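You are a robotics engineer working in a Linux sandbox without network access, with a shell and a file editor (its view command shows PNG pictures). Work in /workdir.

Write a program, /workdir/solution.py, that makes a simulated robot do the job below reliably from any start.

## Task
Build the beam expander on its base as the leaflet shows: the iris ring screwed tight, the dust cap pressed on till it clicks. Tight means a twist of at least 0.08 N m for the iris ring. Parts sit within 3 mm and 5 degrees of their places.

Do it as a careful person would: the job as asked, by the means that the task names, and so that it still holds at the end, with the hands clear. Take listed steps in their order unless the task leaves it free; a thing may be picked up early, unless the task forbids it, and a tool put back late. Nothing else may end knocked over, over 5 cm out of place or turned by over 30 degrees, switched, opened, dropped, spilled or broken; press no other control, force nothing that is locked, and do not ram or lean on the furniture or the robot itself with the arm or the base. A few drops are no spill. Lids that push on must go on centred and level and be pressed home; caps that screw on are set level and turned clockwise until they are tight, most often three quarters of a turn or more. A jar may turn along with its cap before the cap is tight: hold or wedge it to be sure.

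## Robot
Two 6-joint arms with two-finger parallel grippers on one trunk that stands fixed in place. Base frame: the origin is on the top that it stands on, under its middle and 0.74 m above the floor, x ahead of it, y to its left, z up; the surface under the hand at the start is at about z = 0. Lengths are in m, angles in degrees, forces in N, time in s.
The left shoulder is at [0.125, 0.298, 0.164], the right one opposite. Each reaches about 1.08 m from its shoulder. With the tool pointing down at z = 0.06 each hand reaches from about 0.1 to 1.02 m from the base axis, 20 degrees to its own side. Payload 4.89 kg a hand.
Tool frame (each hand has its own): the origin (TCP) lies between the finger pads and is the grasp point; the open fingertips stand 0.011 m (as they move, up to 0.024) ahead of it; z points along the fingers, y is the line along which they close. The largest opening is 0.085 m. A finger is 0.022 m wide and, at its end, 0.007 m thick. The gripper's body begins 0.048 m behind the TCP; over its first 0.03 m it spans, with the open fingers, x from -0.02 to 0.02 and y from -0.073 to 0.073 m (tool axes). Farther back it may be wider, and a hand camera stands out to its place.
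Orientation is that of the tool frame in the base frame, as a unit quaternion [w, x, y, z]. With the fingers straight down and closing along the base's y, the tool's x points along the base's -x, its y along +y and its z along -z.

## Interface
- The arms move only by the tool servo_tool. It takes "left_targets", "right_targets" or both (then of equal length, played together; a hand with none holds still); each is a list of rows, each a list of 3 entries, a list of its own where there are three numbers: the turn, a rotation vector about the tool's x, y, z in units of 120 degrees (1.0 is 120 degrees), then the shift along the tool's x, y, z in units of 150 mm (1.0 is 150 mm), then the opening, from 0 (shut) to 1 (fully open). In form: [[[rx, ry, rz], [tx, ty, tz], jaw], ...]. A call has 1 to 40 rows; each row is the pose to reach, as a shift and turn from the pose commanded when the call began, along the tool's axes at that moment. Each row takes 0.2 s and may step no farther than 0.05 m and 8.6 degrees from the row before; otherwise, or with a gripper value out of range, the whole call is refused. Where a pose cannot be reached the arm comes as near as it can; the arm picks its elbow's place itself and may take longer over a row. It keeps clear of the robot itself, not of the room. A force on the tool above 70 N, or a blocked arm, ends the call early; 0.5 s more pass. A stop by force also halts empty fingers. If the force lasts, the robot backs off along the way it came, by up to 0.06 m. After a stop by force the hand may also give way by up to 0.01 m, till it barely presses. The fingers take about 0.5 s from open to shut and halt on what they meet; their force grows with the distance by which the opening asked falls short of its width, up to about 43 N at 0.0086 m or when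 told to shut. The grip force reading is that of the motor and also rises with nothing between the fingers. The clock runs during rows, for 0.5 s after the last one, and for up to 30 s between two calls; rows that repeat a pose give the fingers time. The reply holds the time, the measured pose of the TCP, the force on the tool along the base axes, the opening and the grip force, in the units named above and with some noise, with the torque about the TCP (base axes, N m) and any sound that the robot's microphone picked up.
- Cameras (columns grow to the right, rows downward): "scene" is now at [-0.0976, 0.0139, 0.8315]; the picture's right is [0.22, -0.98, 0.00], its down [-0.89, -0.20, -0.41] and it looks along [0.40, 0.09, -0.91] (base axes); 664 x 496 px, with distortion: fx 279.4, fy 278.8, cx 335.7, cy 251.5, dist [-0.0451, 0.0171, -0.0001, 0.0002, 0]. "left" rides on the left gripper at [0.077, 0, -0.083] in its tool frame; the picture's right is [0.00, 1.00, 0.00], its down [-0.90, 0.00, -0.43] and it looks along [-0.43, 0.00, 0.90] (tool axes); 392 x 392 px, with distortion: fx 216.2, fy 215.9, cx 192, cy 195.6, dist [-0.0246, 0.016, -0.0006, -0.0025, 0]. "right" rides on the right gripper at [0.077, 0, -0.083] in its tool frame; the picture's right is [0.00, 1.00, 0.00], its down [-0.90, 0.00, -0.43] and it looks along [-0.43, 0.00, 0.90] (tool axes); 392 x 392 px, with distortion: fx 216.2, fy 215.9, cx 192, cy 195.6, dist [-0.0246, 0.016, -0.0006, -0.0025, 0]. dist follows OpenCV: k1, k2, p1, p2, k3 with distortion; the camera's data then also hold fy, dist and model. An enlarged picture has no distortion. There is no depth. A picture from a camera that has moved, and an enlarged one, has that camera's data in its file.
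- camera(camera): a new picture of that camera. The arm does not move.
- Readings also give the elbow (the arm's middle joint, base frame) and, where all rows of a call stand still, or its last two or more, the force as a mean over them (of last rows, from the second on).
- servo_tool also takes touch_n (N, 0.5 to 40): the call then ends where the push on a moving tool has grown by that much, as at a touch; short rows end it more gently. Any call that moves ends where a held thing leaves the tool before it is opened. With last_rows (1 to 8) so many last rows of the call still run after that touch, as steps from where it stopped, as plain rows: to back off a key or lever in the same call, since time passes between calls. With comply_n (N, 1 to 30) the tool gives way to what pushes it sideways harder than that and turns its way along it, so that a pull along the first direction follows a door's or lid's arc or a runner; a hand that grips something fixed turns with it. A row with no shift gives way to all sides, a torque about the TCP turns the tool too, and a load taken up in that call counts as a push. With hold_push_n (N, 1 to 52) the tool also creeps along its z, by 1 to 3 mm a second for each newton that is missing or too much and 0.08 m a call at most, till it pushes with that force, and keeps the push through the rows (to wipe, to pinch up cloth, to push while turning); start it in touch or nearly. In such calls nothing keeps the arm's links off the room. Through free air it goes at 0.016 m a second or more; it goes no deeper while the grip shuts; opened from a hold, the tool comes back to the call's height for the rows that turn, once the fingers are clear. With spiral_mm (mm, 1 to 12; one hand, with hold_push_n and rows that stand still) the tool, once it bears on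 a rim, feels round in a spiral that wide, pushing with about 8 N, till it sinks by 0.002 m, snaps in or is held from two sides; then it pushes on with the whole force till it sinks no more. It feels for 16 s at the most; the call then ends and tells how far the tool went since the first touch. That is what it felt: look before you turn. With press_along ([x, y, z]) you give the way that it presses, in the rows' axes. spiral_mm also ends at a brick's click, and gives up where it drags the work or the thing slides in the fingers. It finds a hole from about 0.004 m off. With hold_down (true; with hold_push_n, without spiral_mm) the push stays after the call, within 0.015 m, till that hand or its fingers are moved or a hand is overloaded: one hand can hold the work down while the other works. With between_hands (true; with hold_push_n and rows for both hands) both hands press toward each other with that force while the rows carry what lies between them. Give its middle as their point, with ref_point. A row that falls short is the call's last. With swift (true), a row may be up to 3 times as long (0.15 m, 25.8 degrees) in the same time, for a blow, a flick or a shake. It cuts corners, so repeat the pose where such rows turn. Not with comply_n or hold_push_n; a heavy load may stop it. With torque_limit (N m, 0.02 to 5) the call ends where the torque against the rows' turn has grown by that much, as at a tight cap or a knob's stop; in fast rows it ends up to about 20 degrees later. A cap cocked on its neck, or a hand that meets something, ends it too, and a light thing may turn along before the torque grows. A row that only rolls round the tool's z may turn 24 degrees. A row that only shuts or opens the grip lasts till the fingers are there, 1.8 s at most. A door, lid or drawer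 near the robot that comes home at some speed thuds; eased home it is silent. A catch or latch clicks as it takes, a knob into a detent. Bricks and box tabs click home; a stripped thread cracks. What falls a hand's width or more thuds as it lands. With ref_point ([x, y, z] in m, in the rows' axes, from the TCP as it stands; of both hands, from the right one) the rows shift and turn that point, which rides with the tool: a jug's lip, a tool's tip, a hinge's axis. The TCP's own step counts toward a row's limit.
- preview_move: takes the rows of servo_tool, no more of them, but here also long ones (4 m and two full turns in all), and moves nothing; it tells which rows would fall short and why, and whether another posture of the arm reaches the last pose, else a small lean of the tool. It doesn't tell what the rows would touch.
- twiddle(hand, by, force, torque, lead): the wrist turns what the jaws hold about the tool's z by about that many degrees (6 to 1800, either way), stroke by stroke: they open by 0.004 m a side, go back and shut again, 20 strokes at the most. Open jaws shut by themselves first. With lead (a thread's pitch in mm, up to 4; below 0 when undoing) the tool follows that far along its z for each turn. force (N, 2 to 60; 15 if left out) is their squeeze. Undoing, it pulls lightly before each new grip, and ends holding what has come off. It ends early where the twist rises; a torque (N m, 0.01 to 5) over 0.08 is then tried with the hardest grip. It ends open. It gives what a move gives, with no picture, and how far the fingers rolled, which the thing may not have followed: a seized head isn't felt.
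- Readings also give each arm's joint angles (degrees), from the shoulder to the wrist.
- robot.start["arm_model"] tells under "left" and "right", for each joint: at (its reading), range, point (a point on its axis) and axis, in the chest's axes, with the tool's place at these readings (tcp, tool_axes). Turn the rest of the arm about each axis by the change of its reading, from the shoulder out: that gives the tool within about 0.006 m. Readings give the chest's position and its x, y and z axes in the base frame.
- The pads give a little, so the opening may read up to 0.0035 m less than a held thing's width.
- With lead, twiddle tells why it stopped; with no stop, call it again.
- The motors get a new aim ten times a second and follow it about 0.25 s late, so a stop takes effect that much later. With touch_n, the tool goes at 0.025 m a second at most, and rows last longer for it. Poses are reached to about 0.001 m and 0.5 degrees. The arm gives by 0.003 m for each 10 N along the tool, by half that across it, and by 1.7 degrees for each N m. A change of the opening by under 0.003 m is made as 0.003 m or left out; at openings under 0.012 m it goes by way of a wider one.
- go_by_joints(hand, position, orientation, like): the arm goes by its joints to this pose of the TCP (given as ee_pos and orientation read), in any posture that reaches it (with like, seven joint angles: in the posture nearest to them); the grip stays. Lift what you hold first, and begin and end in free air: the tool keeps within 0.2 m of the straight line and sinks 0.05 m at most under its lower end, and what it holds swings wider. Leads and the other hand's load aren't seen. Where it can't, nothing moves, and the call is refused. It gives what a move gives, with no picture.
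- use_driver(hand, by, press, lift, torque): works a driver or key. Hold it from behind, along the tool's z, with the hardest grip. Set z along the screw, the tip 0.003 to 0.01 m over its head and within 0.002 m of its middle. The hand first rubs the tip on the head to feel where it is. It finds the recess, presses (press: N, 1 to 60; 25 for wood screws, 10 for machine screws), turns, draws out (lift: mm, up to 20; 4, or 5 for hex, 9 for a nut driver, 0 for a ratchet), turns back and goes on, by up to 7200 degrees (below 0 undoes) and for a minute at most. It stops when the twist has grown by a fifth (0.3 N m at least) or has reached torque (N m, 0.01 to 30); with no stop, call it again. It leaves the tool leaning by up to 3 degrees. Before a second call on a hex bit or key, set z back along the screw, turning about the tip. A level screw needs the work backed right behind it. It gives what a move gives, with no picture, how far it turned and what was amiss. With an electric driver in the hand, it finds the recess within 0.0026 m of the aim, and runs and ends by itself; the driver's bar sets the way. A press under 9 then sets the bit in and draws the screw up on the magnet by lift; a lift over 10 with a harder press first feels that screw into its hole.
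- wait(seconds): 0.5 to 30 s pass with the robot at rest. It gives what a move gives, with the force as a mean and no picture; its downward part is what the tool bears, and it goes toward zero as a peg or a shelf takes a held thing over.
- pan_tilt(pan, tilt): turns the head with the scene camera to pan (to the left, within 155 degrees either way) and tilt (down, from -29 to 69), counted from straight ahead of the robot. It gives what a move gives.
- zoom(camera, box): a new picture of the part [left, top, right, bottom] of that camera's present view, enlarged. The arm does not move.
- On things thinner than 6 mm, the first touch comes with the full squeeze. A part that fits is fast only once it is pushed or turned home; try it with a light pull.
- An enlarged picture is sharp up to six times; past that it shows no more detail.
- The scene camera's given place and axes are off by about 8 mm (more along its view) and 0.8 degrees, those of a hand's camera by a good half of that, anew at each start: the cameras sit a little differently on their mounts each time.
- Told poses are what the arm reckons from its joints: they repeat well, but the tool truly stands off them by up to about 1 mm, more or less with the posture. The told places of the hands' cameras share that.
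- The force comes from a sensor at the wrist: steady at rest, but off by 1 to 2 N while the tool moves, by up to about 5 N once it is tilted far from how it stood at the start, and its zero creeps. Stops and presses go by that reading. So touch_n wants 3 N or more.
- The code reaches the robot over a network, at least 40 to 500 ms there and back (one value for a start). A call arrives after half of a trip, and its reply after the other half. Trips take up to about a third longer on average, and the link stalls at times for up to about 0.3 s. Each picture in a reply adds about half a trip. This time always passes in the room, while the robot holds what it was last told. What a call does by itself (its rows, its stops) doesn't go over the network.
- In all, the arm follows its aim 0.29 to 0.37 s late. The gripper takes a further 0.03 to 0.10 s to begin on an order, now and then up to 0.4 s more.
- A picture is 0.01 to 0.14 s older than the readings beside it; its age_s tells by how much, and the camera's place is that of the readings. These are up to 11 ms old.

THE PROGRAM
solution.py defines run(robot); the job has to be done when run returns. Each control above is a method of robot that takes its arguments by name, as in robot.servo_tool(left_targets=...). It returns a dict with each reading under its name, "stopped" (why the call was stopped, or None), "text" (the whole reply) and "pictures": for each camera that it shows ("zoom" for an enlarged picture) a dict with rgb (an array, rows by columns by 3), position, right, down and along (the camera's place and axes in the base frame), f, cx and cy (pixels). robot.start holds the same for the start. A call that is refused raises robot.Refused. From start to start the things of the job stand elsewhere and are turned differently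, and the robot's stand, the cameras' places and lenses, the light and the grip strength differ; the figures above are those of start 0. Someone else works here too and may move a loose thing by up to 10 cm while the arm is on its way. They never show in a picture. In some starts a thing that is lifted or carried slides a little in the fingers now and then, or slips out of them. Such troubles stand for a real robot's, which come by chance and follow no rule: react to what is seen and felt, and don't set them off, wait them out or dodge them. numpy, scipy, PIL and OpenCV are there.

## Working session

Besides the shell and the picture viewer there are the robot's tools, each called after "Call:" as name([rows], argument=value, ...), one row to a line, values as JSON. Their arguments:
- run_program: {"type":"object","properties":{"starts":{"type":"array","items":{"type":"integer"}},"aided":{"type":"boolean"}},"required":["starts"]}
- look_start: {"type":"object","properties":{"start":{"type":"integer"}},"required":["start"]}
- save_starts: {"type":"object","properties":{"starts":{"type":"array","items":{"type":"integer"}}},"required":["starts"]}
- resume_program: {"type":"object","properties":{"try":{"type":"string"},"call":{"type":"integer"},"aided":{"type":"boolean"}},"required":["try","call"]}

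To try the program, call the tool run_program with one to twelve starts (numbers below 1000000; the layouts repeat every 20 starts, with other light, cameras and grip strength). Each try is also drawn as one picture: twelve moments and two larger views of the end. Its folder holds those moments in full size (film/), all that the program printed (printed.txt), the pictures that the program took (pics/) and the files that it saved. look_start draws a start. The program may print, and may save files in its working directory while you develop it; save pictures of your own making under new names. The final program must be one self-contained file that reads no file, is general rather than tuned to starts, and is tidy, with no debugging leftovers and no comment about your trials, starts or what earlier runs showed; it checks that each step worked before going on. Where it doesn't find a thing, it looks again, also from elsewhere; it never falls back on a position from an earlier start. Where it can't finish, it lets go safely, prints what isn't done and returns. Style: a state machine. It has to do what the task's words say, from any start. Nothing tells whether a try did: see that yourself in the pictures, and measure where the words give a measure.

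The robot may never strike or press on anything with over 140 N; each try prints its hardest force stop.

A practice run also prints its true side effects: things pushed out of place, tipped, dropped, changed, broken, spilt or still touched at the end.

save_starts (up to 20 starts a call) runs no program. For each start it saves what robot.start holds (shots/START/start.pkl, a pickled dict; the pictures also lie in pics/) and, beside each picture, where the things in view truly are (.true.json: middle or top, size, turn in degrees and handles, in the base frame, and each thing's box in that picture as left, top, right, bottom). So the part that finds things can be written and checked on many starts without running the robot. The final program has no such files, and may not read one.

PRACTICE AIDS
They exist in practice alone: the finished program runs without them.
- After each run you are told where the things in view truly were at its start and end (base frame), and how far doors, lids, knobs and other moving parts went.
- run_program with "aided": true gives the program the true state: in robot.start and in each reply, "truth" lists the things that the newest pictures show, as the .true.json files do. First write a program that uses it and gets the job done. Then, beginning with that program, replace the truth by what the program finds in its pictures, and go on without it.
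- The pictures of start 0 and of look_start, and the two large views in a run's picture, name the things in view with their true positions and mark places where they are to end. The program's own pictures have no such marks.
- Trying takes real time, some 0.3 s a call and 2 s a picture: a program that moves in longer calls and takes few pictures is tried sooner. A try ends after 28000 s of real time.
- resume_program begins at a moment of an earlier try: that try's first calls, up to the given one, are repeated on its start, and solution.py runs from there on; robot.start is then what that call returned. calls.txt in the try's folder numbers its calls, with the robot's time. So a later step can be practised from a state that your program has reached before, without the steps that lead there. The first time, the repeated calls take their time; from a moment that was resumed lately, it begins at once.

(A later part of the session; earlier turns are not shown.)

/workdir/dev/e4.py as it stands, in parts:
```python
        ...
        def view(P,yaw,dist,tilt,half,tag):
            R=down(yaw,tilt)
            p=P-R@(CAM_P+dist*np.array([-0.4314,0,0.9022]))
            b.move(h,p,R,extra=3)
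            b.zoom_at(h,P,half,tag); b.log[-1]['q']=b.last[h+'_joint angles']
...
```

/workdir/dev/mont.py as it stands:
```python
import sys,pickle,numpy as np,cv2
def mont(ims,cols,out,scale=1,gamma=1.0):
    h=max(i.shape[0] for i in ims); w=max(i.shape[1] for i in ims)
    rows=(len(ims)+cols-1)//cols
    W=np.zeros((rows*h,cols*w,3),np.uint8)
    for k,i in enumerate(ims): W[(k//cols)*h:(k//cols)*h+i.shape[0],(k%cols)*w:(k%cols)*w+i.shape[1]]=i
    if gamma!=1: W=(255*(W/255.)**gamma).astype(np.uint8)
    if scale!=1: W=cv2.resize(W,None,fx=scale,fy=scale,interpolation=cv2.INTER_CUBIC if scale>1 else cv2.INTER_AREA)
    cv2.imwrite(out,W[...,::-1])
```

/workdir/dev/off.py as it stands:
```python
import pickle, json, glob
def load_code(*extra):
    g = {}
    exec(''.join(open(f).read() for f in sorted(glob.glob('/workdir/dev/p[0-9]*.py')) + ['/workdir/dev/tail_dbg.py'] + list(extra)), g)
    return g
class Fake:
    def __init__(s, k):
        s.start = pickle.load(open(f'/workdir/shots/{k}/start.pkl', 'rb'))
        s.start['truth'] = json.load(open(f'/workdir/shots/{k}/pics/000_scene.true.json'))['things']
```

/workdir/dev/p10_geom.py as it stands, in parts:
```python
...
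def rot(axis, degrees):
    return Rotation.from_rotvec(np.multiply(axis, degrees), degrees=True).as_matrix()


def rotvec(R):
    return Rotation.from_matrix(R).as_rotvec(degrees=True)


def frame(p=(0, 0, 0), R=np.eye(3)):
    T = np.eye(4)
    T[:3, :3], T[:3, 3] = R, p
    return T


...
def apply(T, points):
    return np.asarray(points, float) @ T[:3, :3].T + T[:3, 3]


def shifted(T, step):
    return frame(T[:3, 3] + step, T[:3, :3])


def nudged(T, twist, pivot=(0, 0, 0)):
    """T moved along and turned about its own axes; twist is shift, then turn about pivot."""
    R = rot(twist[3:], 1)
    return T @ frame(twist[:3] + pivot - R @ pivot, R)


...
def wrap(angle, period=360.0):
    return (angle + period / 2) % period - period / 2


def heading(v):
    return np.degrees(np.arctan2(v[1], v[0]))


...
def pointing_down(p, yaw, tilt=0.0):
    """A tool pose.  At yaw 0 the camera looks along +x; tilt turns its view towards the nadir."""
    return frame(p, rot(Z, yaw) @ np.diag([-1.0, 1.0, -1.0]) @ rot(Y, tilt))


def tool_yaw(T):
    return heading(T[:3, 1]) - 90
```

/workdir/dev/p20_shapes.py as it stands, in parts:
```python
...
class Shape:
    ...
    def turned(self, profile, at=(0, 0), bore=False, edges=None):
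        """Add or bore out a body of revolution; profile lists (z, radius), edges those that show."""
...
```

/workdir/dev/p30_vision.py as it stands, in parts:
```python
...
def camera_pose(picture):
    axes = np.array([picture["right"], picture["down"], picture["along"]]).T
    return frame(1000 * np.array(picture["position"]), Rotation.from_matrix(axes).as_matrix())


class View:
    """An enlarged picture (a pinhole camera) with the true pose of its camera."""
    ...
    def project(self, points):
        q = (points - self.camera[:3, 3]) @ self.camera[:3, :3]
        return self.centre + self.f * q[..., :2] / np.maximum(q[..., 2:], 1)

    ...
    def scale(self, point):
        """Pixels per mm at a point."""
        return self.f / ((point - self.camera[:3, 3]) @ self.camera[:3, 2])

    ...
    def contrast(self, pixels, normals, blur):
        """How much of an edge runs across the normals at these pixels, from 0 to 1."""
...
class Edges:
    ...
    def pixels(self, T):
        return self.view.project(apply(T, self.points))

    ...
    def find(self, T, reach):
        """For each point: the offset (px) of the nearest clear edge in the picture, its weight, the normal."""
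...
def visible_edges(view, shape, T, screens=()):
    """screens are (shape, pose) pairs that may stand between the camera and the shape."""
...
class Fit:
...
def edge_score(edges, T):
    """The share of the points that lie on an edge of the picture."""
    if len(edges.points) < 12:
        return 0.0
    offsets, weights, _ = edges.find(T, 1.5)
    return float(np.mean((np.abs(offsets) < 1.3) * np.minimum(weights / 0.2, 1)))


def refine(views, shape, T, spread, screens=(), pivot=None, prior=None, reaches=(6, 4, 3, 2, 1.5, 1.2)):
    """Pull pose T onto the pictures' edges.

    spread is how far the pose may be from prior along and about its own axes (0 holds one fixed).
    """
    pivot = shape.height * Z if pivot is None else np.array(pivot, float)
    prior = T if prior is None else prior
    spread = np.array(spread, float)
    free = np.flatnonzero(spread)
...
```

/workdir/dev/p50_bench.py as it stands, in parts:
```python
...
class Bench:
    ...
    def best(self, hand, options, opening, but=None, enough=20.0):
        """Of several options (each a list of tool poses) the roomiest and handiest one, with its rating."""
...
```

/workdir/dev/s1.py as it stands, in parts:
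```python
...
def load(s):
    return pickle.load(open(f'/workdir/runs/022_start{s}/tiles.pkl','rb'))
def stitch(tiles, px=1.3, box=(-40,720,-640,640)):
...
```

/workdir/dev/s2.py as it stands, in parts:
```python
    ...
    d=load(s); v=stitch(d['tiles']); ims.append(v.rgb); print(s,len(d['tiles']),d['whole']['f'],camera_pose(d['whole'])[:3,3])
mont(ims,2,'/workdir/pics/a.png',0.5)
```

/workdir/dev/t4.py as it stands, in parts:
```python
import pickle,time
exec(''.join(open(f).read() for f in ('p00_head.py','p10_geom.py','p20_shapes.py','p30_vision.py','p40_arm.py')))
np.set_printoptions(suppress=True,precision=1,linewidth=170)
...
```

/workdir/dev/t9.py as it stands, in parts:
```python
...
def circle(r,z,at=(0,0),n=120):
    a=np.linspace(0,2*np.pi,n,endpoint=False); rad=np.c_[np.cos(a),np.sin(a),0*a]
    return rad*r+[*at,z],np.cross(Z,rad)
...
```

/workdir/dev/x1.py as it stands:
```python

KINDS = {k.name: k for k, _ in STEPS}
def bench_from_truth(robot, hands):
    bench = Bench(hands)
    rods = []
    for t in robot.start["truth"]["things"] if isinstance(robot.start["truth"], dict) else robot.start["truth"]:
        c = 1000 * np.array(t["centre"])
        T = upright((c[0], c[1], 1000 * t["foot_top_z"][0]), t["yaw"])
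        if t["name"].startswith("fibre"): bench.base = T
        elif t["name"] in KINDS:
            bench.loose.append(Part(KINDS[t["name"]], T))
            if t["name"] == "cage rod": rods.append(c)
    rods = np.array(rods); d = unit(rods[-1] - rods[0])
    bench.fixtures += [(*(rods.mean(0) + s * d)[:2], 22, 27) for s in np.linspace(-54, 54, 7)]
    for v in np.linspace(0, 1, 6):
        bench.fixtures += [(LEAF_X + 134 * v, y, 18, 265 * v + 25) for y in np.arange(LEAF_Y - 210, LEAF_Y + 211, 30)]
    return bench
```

Call:
run_program(starts=[18])

```text
start 18: the program ran to its end; ended at 22 s after 11 calls; force stops 0; side effects: none; picture: runs/023_start18/film.png
truly, at the start (base frame, m): fibre port base middle [0.28, 0.045, 0.027], turned -20.0 degrees; cage rod middle [0.371, 0.257, 0.067], turned -86.0 degrees; cage rod middle [0.373, 0.223, 0.067], turned -86.0 degrees; cage rod middle [0.376, 0.189, 0.067], turned -86.0 degrees; cage rod middle [0.378, 0.156, 0.067], turned -86.0 degrees; green lens cell middle [0.298, -0.24, 0.007], turned -107.0 degrees; red cage plate middle [0.399, -0.074, 0.006], turned 105.0 degrees; gold waveplate cell middle [0.226, -0.156, 0.007], turned -147.0 degrees; long lens tube middle [0.532, -0.21, 0.015], turned 79.0 degrees; blue cage plate middle [0.214, -0.268, 0.006], turned 14.0 degrees; purple lens cell middle [0.326, -0.16, 0.007], turned 30.0 degrees; short lens tube middle [0.301, 0.174, 0.008], turned -66.0 degrees; silver end plate middle [0.174, 0.205, 0.01], turned -124.0 degrees; iris ring middle [0.385, -0.268, 0.011], turned -80.0 degrees; dust cap middle [0.112, 0.009, 0.007], turned 3.0 degrees; expander leaflet middle [0.578, 0.089, 0.133], turned -91.0 degrees
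truly, at the end (base frame, m): fibre port base middle [0.28, 0.045, 0.027], turned -20.0 degrees; cage rod middle [0.371, 0.257, 0.067], turned -86.0 degrees; cage rod middle [0.373, 0.223, 0.067], turned -86.0 degrees; cage rod middle [0.376, 0.189, 0.067], turned -86.0 degrees; cage rod middle [0.378, 0.156, 0.067], turned -86.0 degrees; green lens cell middle [0.298, -0.24, 0.007], turned -107.0 degrees; short lens tube middle [0.283, 0.416, 0.008], turned -109.0 degrees; red cage plate middle [0.399, -0.074, 0.006], turned 105.0 degrees; gold waveplate cell middle [0.226, -0.156, 0.007], turned -147.0 degrees; long lens tube middle [0.532, -0.21, 0.015], turned 79.0 degrees; blue cage plate middle [0.214, -0.268, 0.006], turned 14.0 degrees; purple lens cell middle [0.326, -0.16, 0.007], turned 30.0 degrees; short lens tube middle [0.301, 0.174, 0.008], turned -66.0 degrees; silver end plate middle [0.174, 0.205, 0.01], turned -124.0 degrees; iris ring middle [0.385, -0.268, 0.011], turned -80.0 degrees; dust cap middle [0.112, 0.009, 0.007], turned 3.0 degrees
True -143.95841658226104
False -27.78460202363519
False -6.289565638062442
[[0.06, -0.42, 0.0], [0.0075, -0.2924, 0.0], [0.0075, -0.2924, 0.0], [0.1541, -0.3737, 0.412], [0.5123, -0.2263, 0.3521], [0.464, -0.1088, 0.3521], [0.5565, -0.0708, 0.2522]]
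```

```bash
cd /workdir/dev; cat > t11.py <<'EOF'
from s1 import *
P=pickle.load(open('/workdir/runs/023_start18/mast.pkl','rb'))
ims=[]
for p in P[1::2]:
    v=View(p,camera_pose(p)); im=cv2.resize((255*(p['rgb']/255)**.7).astype(np.uint8),None,fx=1.5,fy=1.5)
    for z in range(0,900,100):
        for x in (-100,0,50):
            u=v.project(np.array([x,0,z],float))*1.5
            cv2.circle(im,(int(u[0]),int(u[1])),2,(255,0,0) if x==0 else (0,255,0),-1)
            if x==0: cv2.putText(im,str(z),(int(u[0])+3,int(u[1])),0,.4,(255,255,0))
    ims.append(im); print(v.camera[:3,3])
mont(ims,3,'/workdir/pics/a.png')
EOF
python3 t11.py
```

```text
[ 425.9 -195.5  372.2]
[  30.2 -241.5  468.5]
[ -49.  -310.2  353.9]
```

View /workdir/pics/a.png

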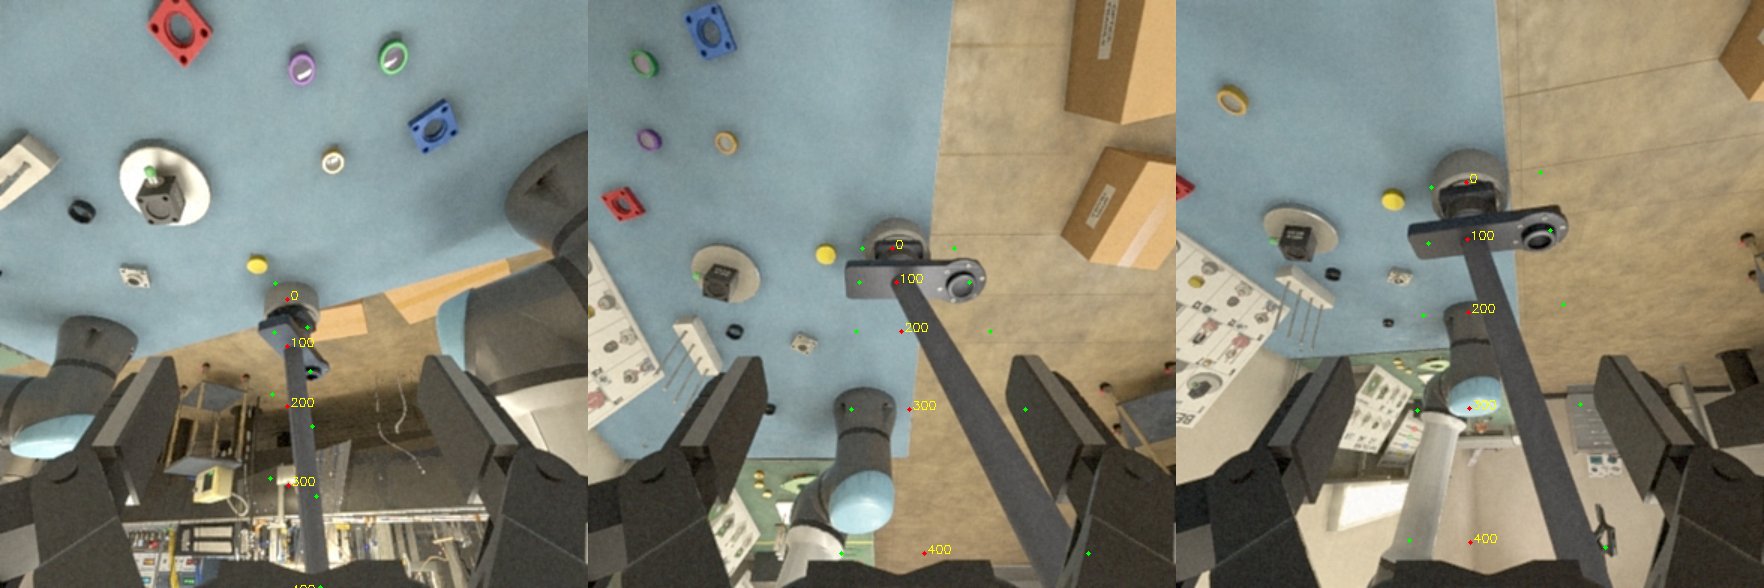

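```bash
cd /workdir/dev; cat > s3.py <<'EOF'
from s1 import *
S=(20,21,22,26,29,31,33,35,37,38)
ims=[]
for s in S:
    d=load(s); v=stitch(d['tiles'],px=1.5)
    T=np.median(v.rgb.reshape(-1,3),0); print(s,'table',T, cv2.cvtColor(np.float32([[T/255]]),cv2.COLOR_RGB2HSV).ravel())
    row=[]
    for t in sorted(d['truth'],key=lambda t:t['name']):
        if t['name'] in('cage rod','expander leaflet','rod stand','fibre port base'): continue
        u=v.project(1000*np.array(t['centre'])).astype(int)
        row.append(cv2.getRectSubPix(v.rgb,(130,130),(float(u[0]),float(u[1]))))
    row=row[:11]+[0*row[0]]*(11-len(row))
    ims+=row
mont(ims,11,'/workdir/pics/a.png',1.2)
EOF
python3 s3.py
```

```text
20 table [ 95. 115. 120.] [192.     0.21   0.47]
21 table [112. 135. 139.] [188.89   0.19   0.55]
22 table [ 90. 110. 119.] [198.62   0.24   0.47]
26 table [ 92. 113. 116.] [187.5    0.21   0.45]
29 table [ 98. 118. 121.] [187.83   0.19   0.47]
31 table [111. 135. 137.] [184.62   0.19   0.54]
33 table [ 92. 114. 114.] [180.     0.19   0.45]
35 table [120. 142. 150.] [196.     0.2    0.59]
37 table [ 88. 105. 106.] [183.33   0.17   0.42]
38 table [101. 123. 128.] [191.11   0.21   0.5 ]
```

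View /workdir/pics/a.png

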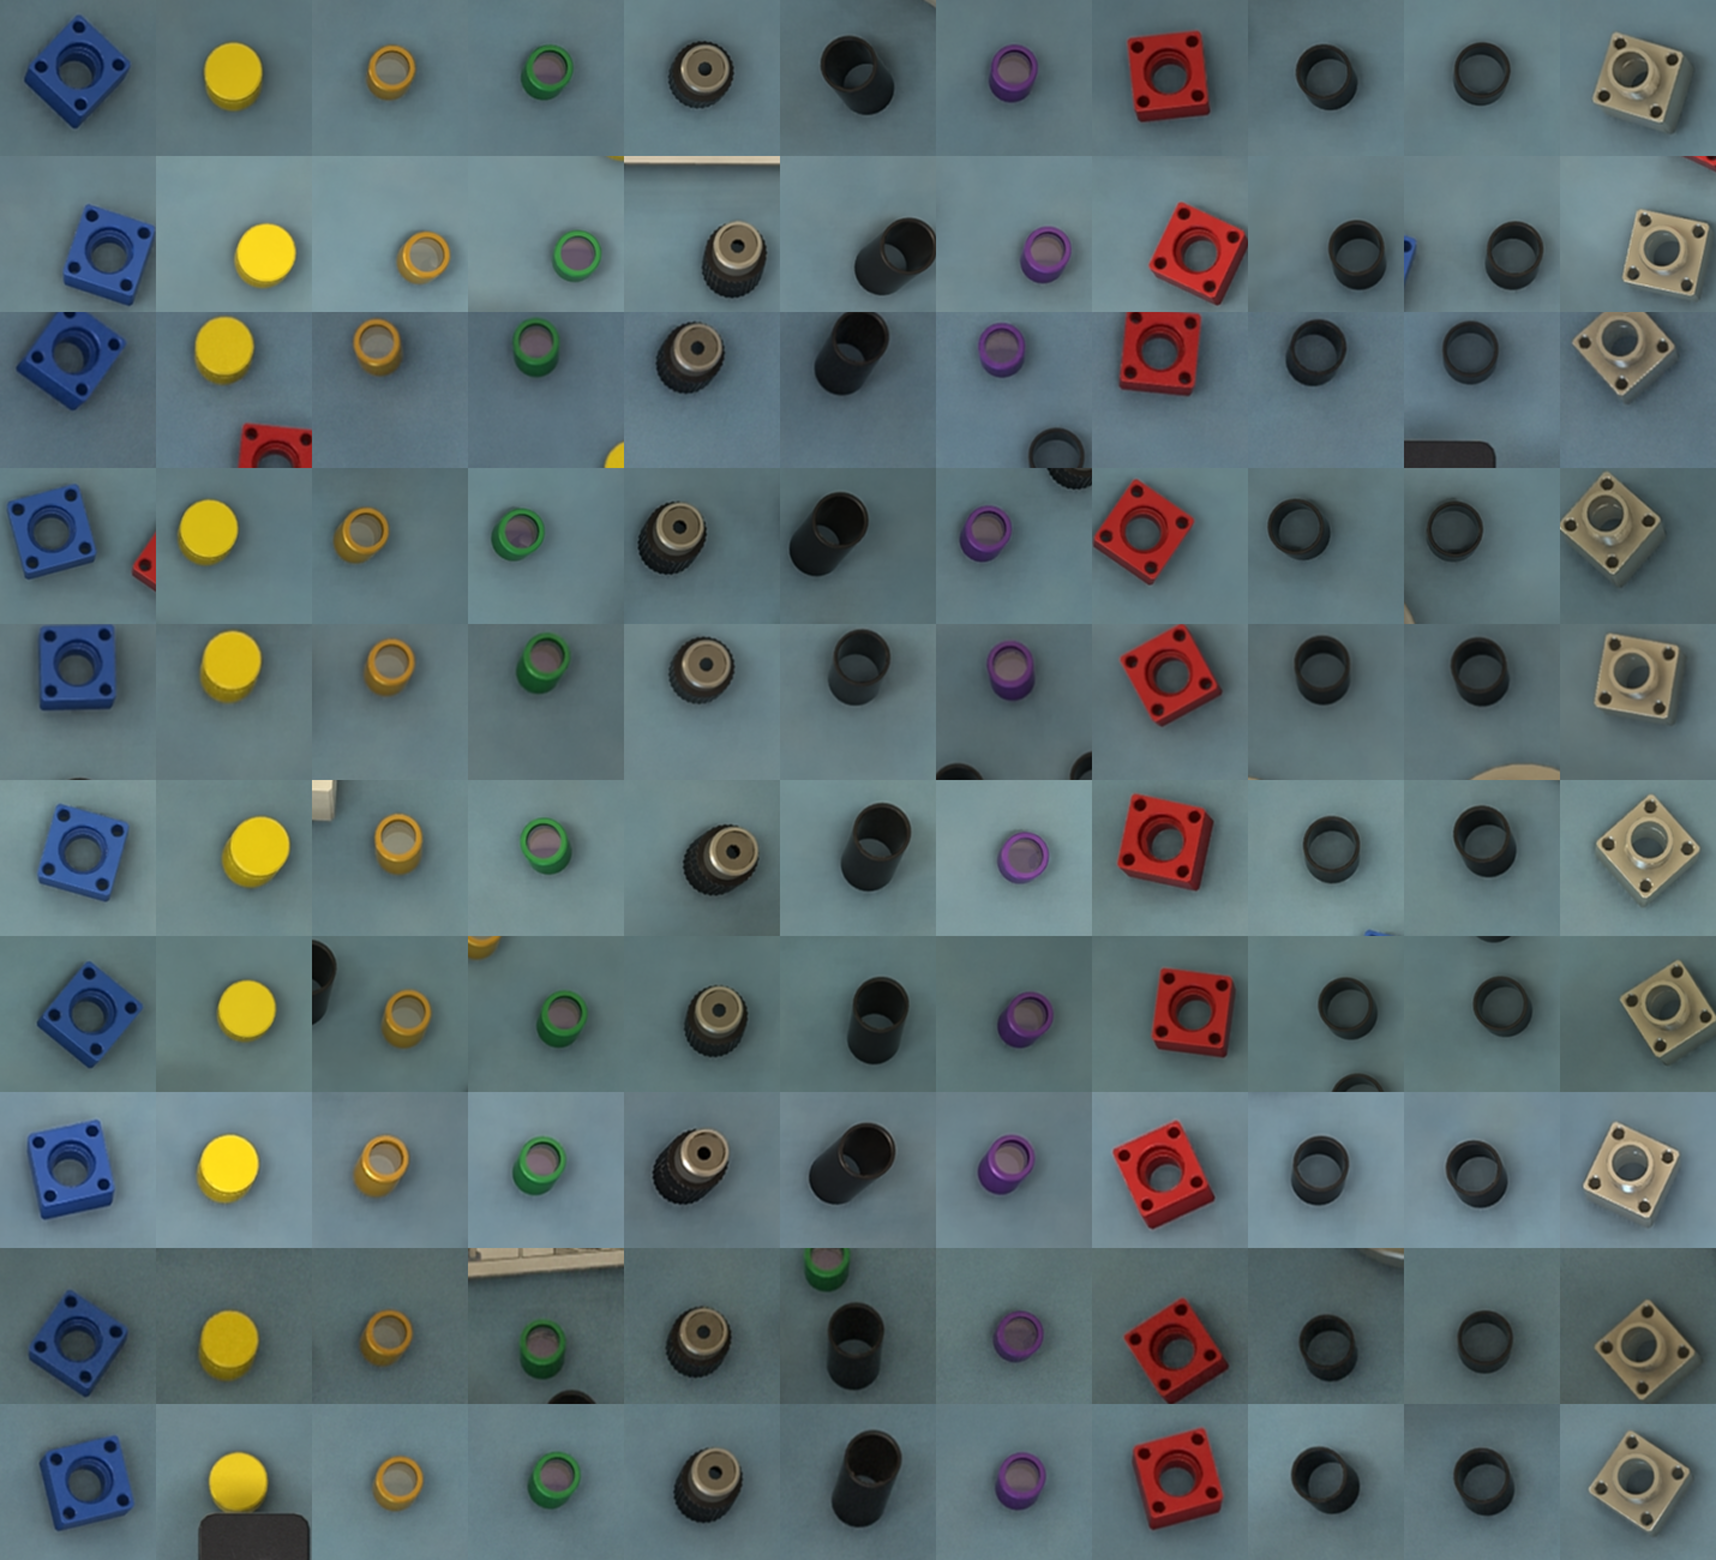

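```bash
cd /workdir/dev; mkdir -p old; cp p*.py x3.py old/
python3 - <<'EOF'
import re
s=open('p10_geom.py').read()
s=s.replace('''def nudged(T, twist, pivot=(0, 0, 0)):
    """T moved along and turned about its own axes; twist is shift, then turn about pivot."""
    R = rot(twist[3:], 1)
    return T @ frame(twist[:3] + pivot - R @ pivot, R)
''','''def turned(T, R, pivot):
    """T turned by R about a point, both given in the base frame."""
    return frame(pivot - R @ pivot, R) @ T


def nudged(T, twist):
    """T moved along, then turned about its own axes."""
    return T @ frame(twist[:3], rot(twist[3:], 1))
''')
s=s.replace('''def tool_yaw(T):
    return heading(T[:3, 1]) - 90
''','''def tool_yaw(T):
    return heading(T[:3, 1]) - 90


def facing(point, spot, yaw, tilt=0.0):
    """The tool pose that has the point at a spot of the tool's frame."""
    return pointing_down(point, yaw, tilt) @ frame(-np.array(spot, float))
''')
open('p10_geom.py','w').write(s)

s=open('p30_vision.py').read()
a=s.index('def refine(')
s=s[:a]+'''def refine(views, shape, T, spread, screens=(), pivot=None, prior=None, yaw=0.0):
    """Pull pose T onto the pictures' edges.

    spread is how far the pose may be from prior, along and about upright axes that are turned by yaw
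    (0 holds one fixed).  It turns about the point of its own axis at the height pivot.
    """
    pivot = Z * (shape.height if pivot is None else pivot)
    prior = T if prior is None else prior
    axes, spread = rot(Z, yaw), np.array(spread, float)
    free = np.flatnonzero(spread)

    def moved(T, twist):
        return shifted(turned(T, rot(axes @ twist[3:], 1), apply(T, pivot)), axes @ twist[:3])

    for k, reach in enumerate((6, 4, 3, 2, 1.5, 1.2)):
        if k % 3 == 0:
            sets = [visible_edges(view, shape, T, screens) for view in views]
            if sum(len(edges.points) for edges in sets) < 12:
                return Fit(T)
            sets = [edges for edges in sets if len(edges.points)]
        for _ in range(2):
            drift = np.r_[(apply(T, pivot) - apply(prior, pivot)) @ axes, rotvec(T[:3, :3] @ prior[:3, :3].T) @ axes]
            normal_matrix, pull = np.diag(spread[free] ** -2), -drift[free] / spread[free] ** 2
            for edges in sets:
                offsets, weights, normals = edges.find(T, reach)
                here = edges.pixels(T)
                J = np.array([((edges.pixels(moved(T, 0.01 * np.eye(6)[i])) - here) * normals).sum(1)
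                              for i in free]).T / 0.01
                normal_matrix += J.T @ (J * weights[:, None]) / 4
                pull += J.T @ (offsets * weights) / 4
            twist = np.zeros(6)
            twist[free] = np.linalg.solve(normal_matrix, pull)
            T = moved(T, twist)
    counts = [len(edges.points) for edges in sets]
    return Fit(T, np.average([edge_score(edges, T) for edges in sets], weights=counts))


def search(view, shape, guesses, span, screens=(), keep=3):
    """The best few poses among the guesses, each slid level by up to span."""
    found = []
    for T in guesses:
        edges = visible_edges(view, shape, T, screens)
        if len(edges.points) < 12:
            continue
        pick = slice(None, None, 1 + len(edges.points) // 160)
        here, normals = edges.pixels(T)[pick], edges.normals(T)[pick]
        slides = np.array([edges.pixels(shifted(T, step))[pick] - here for step in (X, Y)])
        step = 3 / view.scale(apply(T, edges.points.mean(0)))
        ticks = step * np.arange(-np.ceil(span / step), np.ceil(span / step) + 1)
        grid = np.stack(np.meshgrid(ticks, ticks, indexing="ij"), -1)
        scores = view.contrast(here + np.tensordot(grid, slides, 1), normals, 1.6).mean(-1)
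        for i, j in np.argwhere(scores == ndimage.maximum_filter(scores, 3)):
            found.append((scores[i, j], T, grid[i, j]))
    found.sort(key=lambda entry: -entry[0])
    return [shifted(T, (*slide, 0)) for _, T, slide in found[:keep]]


def locate(view, shape, guesses, span, spread, screens=(), **options):
    """Search near the guesses, refine the best poses and return the one that fits best."""
    fits = [refine([view], shape, T, spread, screens, **options) for T in search(view, shape, guesses, span, screens)]
    return max(fits, key=lambda fit: fit.score, default=Fit(guesses[0]))
'''
open('p30_vision.py','w').write(s)
EOF
cat > s4.py <<'EOF'
from s1 import *
TABLE=np.array([0.40,0.49,0.51])
def masks(view):
    rgb = cv2.GaussianBlur(view.rgb.astype(np.float32) / 255, (0, 0), 0.8)
    hue, strength, value = cv2.split(cv2.cvtColor(rgb, cv2.COLOR_RGB2HSV))
    bare = (abs(hue - 190) < 35) & (abs(strength - 0.22) < 0.14)
    bare &= abs(np.log(value / np.median(value[bare]) + 1e-3)) < 0.4
    size = np.maximum(view.size // 24, 1)
    small = cv2.resize(np.dstack([rgb * bare[..., None], bare]).astype(np.float32), size, interpolation=cv2.INTER_AREA)
    small = cv2.GaussianBlur(small, (0, 0), 1.5) + 1e-3 * small.mean((0, 1))
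    table = cv2.resize(small[..., :3] / small[..., 3:], view.size)
    rgb = (rgb * TABLE / table).astype(np.float32)
    hue, strength, value = cv2.split(cv2.cvtColor(rgb, cv2.COLOR_RGB2HSV))
    vivid = (strength > 0.42) & (value > 0.13)
    m = {name: vivid & (abs(wrap(hue - h)) < w) for name, h, w in (("red", 0, 18), ("yellow", 45, 22), ("green", 135, 30), ("blue", 222, 20), ("purple", 280, 30))}
    some = np.any(list(m.values()), 0)
    m["black"] = (value < 0.29) & ~some
    m["pale"] = (rgb[..., 0] > 0.93 * rgb[..., 2]) & ~some & ~m["black"]
    return m, rgb
COL=dict(red=(255,0,0),yellow=(255,255,0),green=(0,255,0),blue=(0,0,255),purple=(200,0,255),black=(0,0,0),pale=(255,255,255))
def paint(m):
    im=np.full(m['red'].shape+(3,),(100,130,130),np.uint8)
    for k,c in COL.items(): im[m[k]]=c
    return im
if __name__=='__main__':
    ims=[]
    for s in (22,33,35,37):
        v=stitch(load(s)['tiles'],1.5); ims.append(paint(masks(v)[0]))
    mont(ims,2,'/workdir/pics/a.png',0.5)
EOF
python3 s4.py
```

```text
(no output)
```

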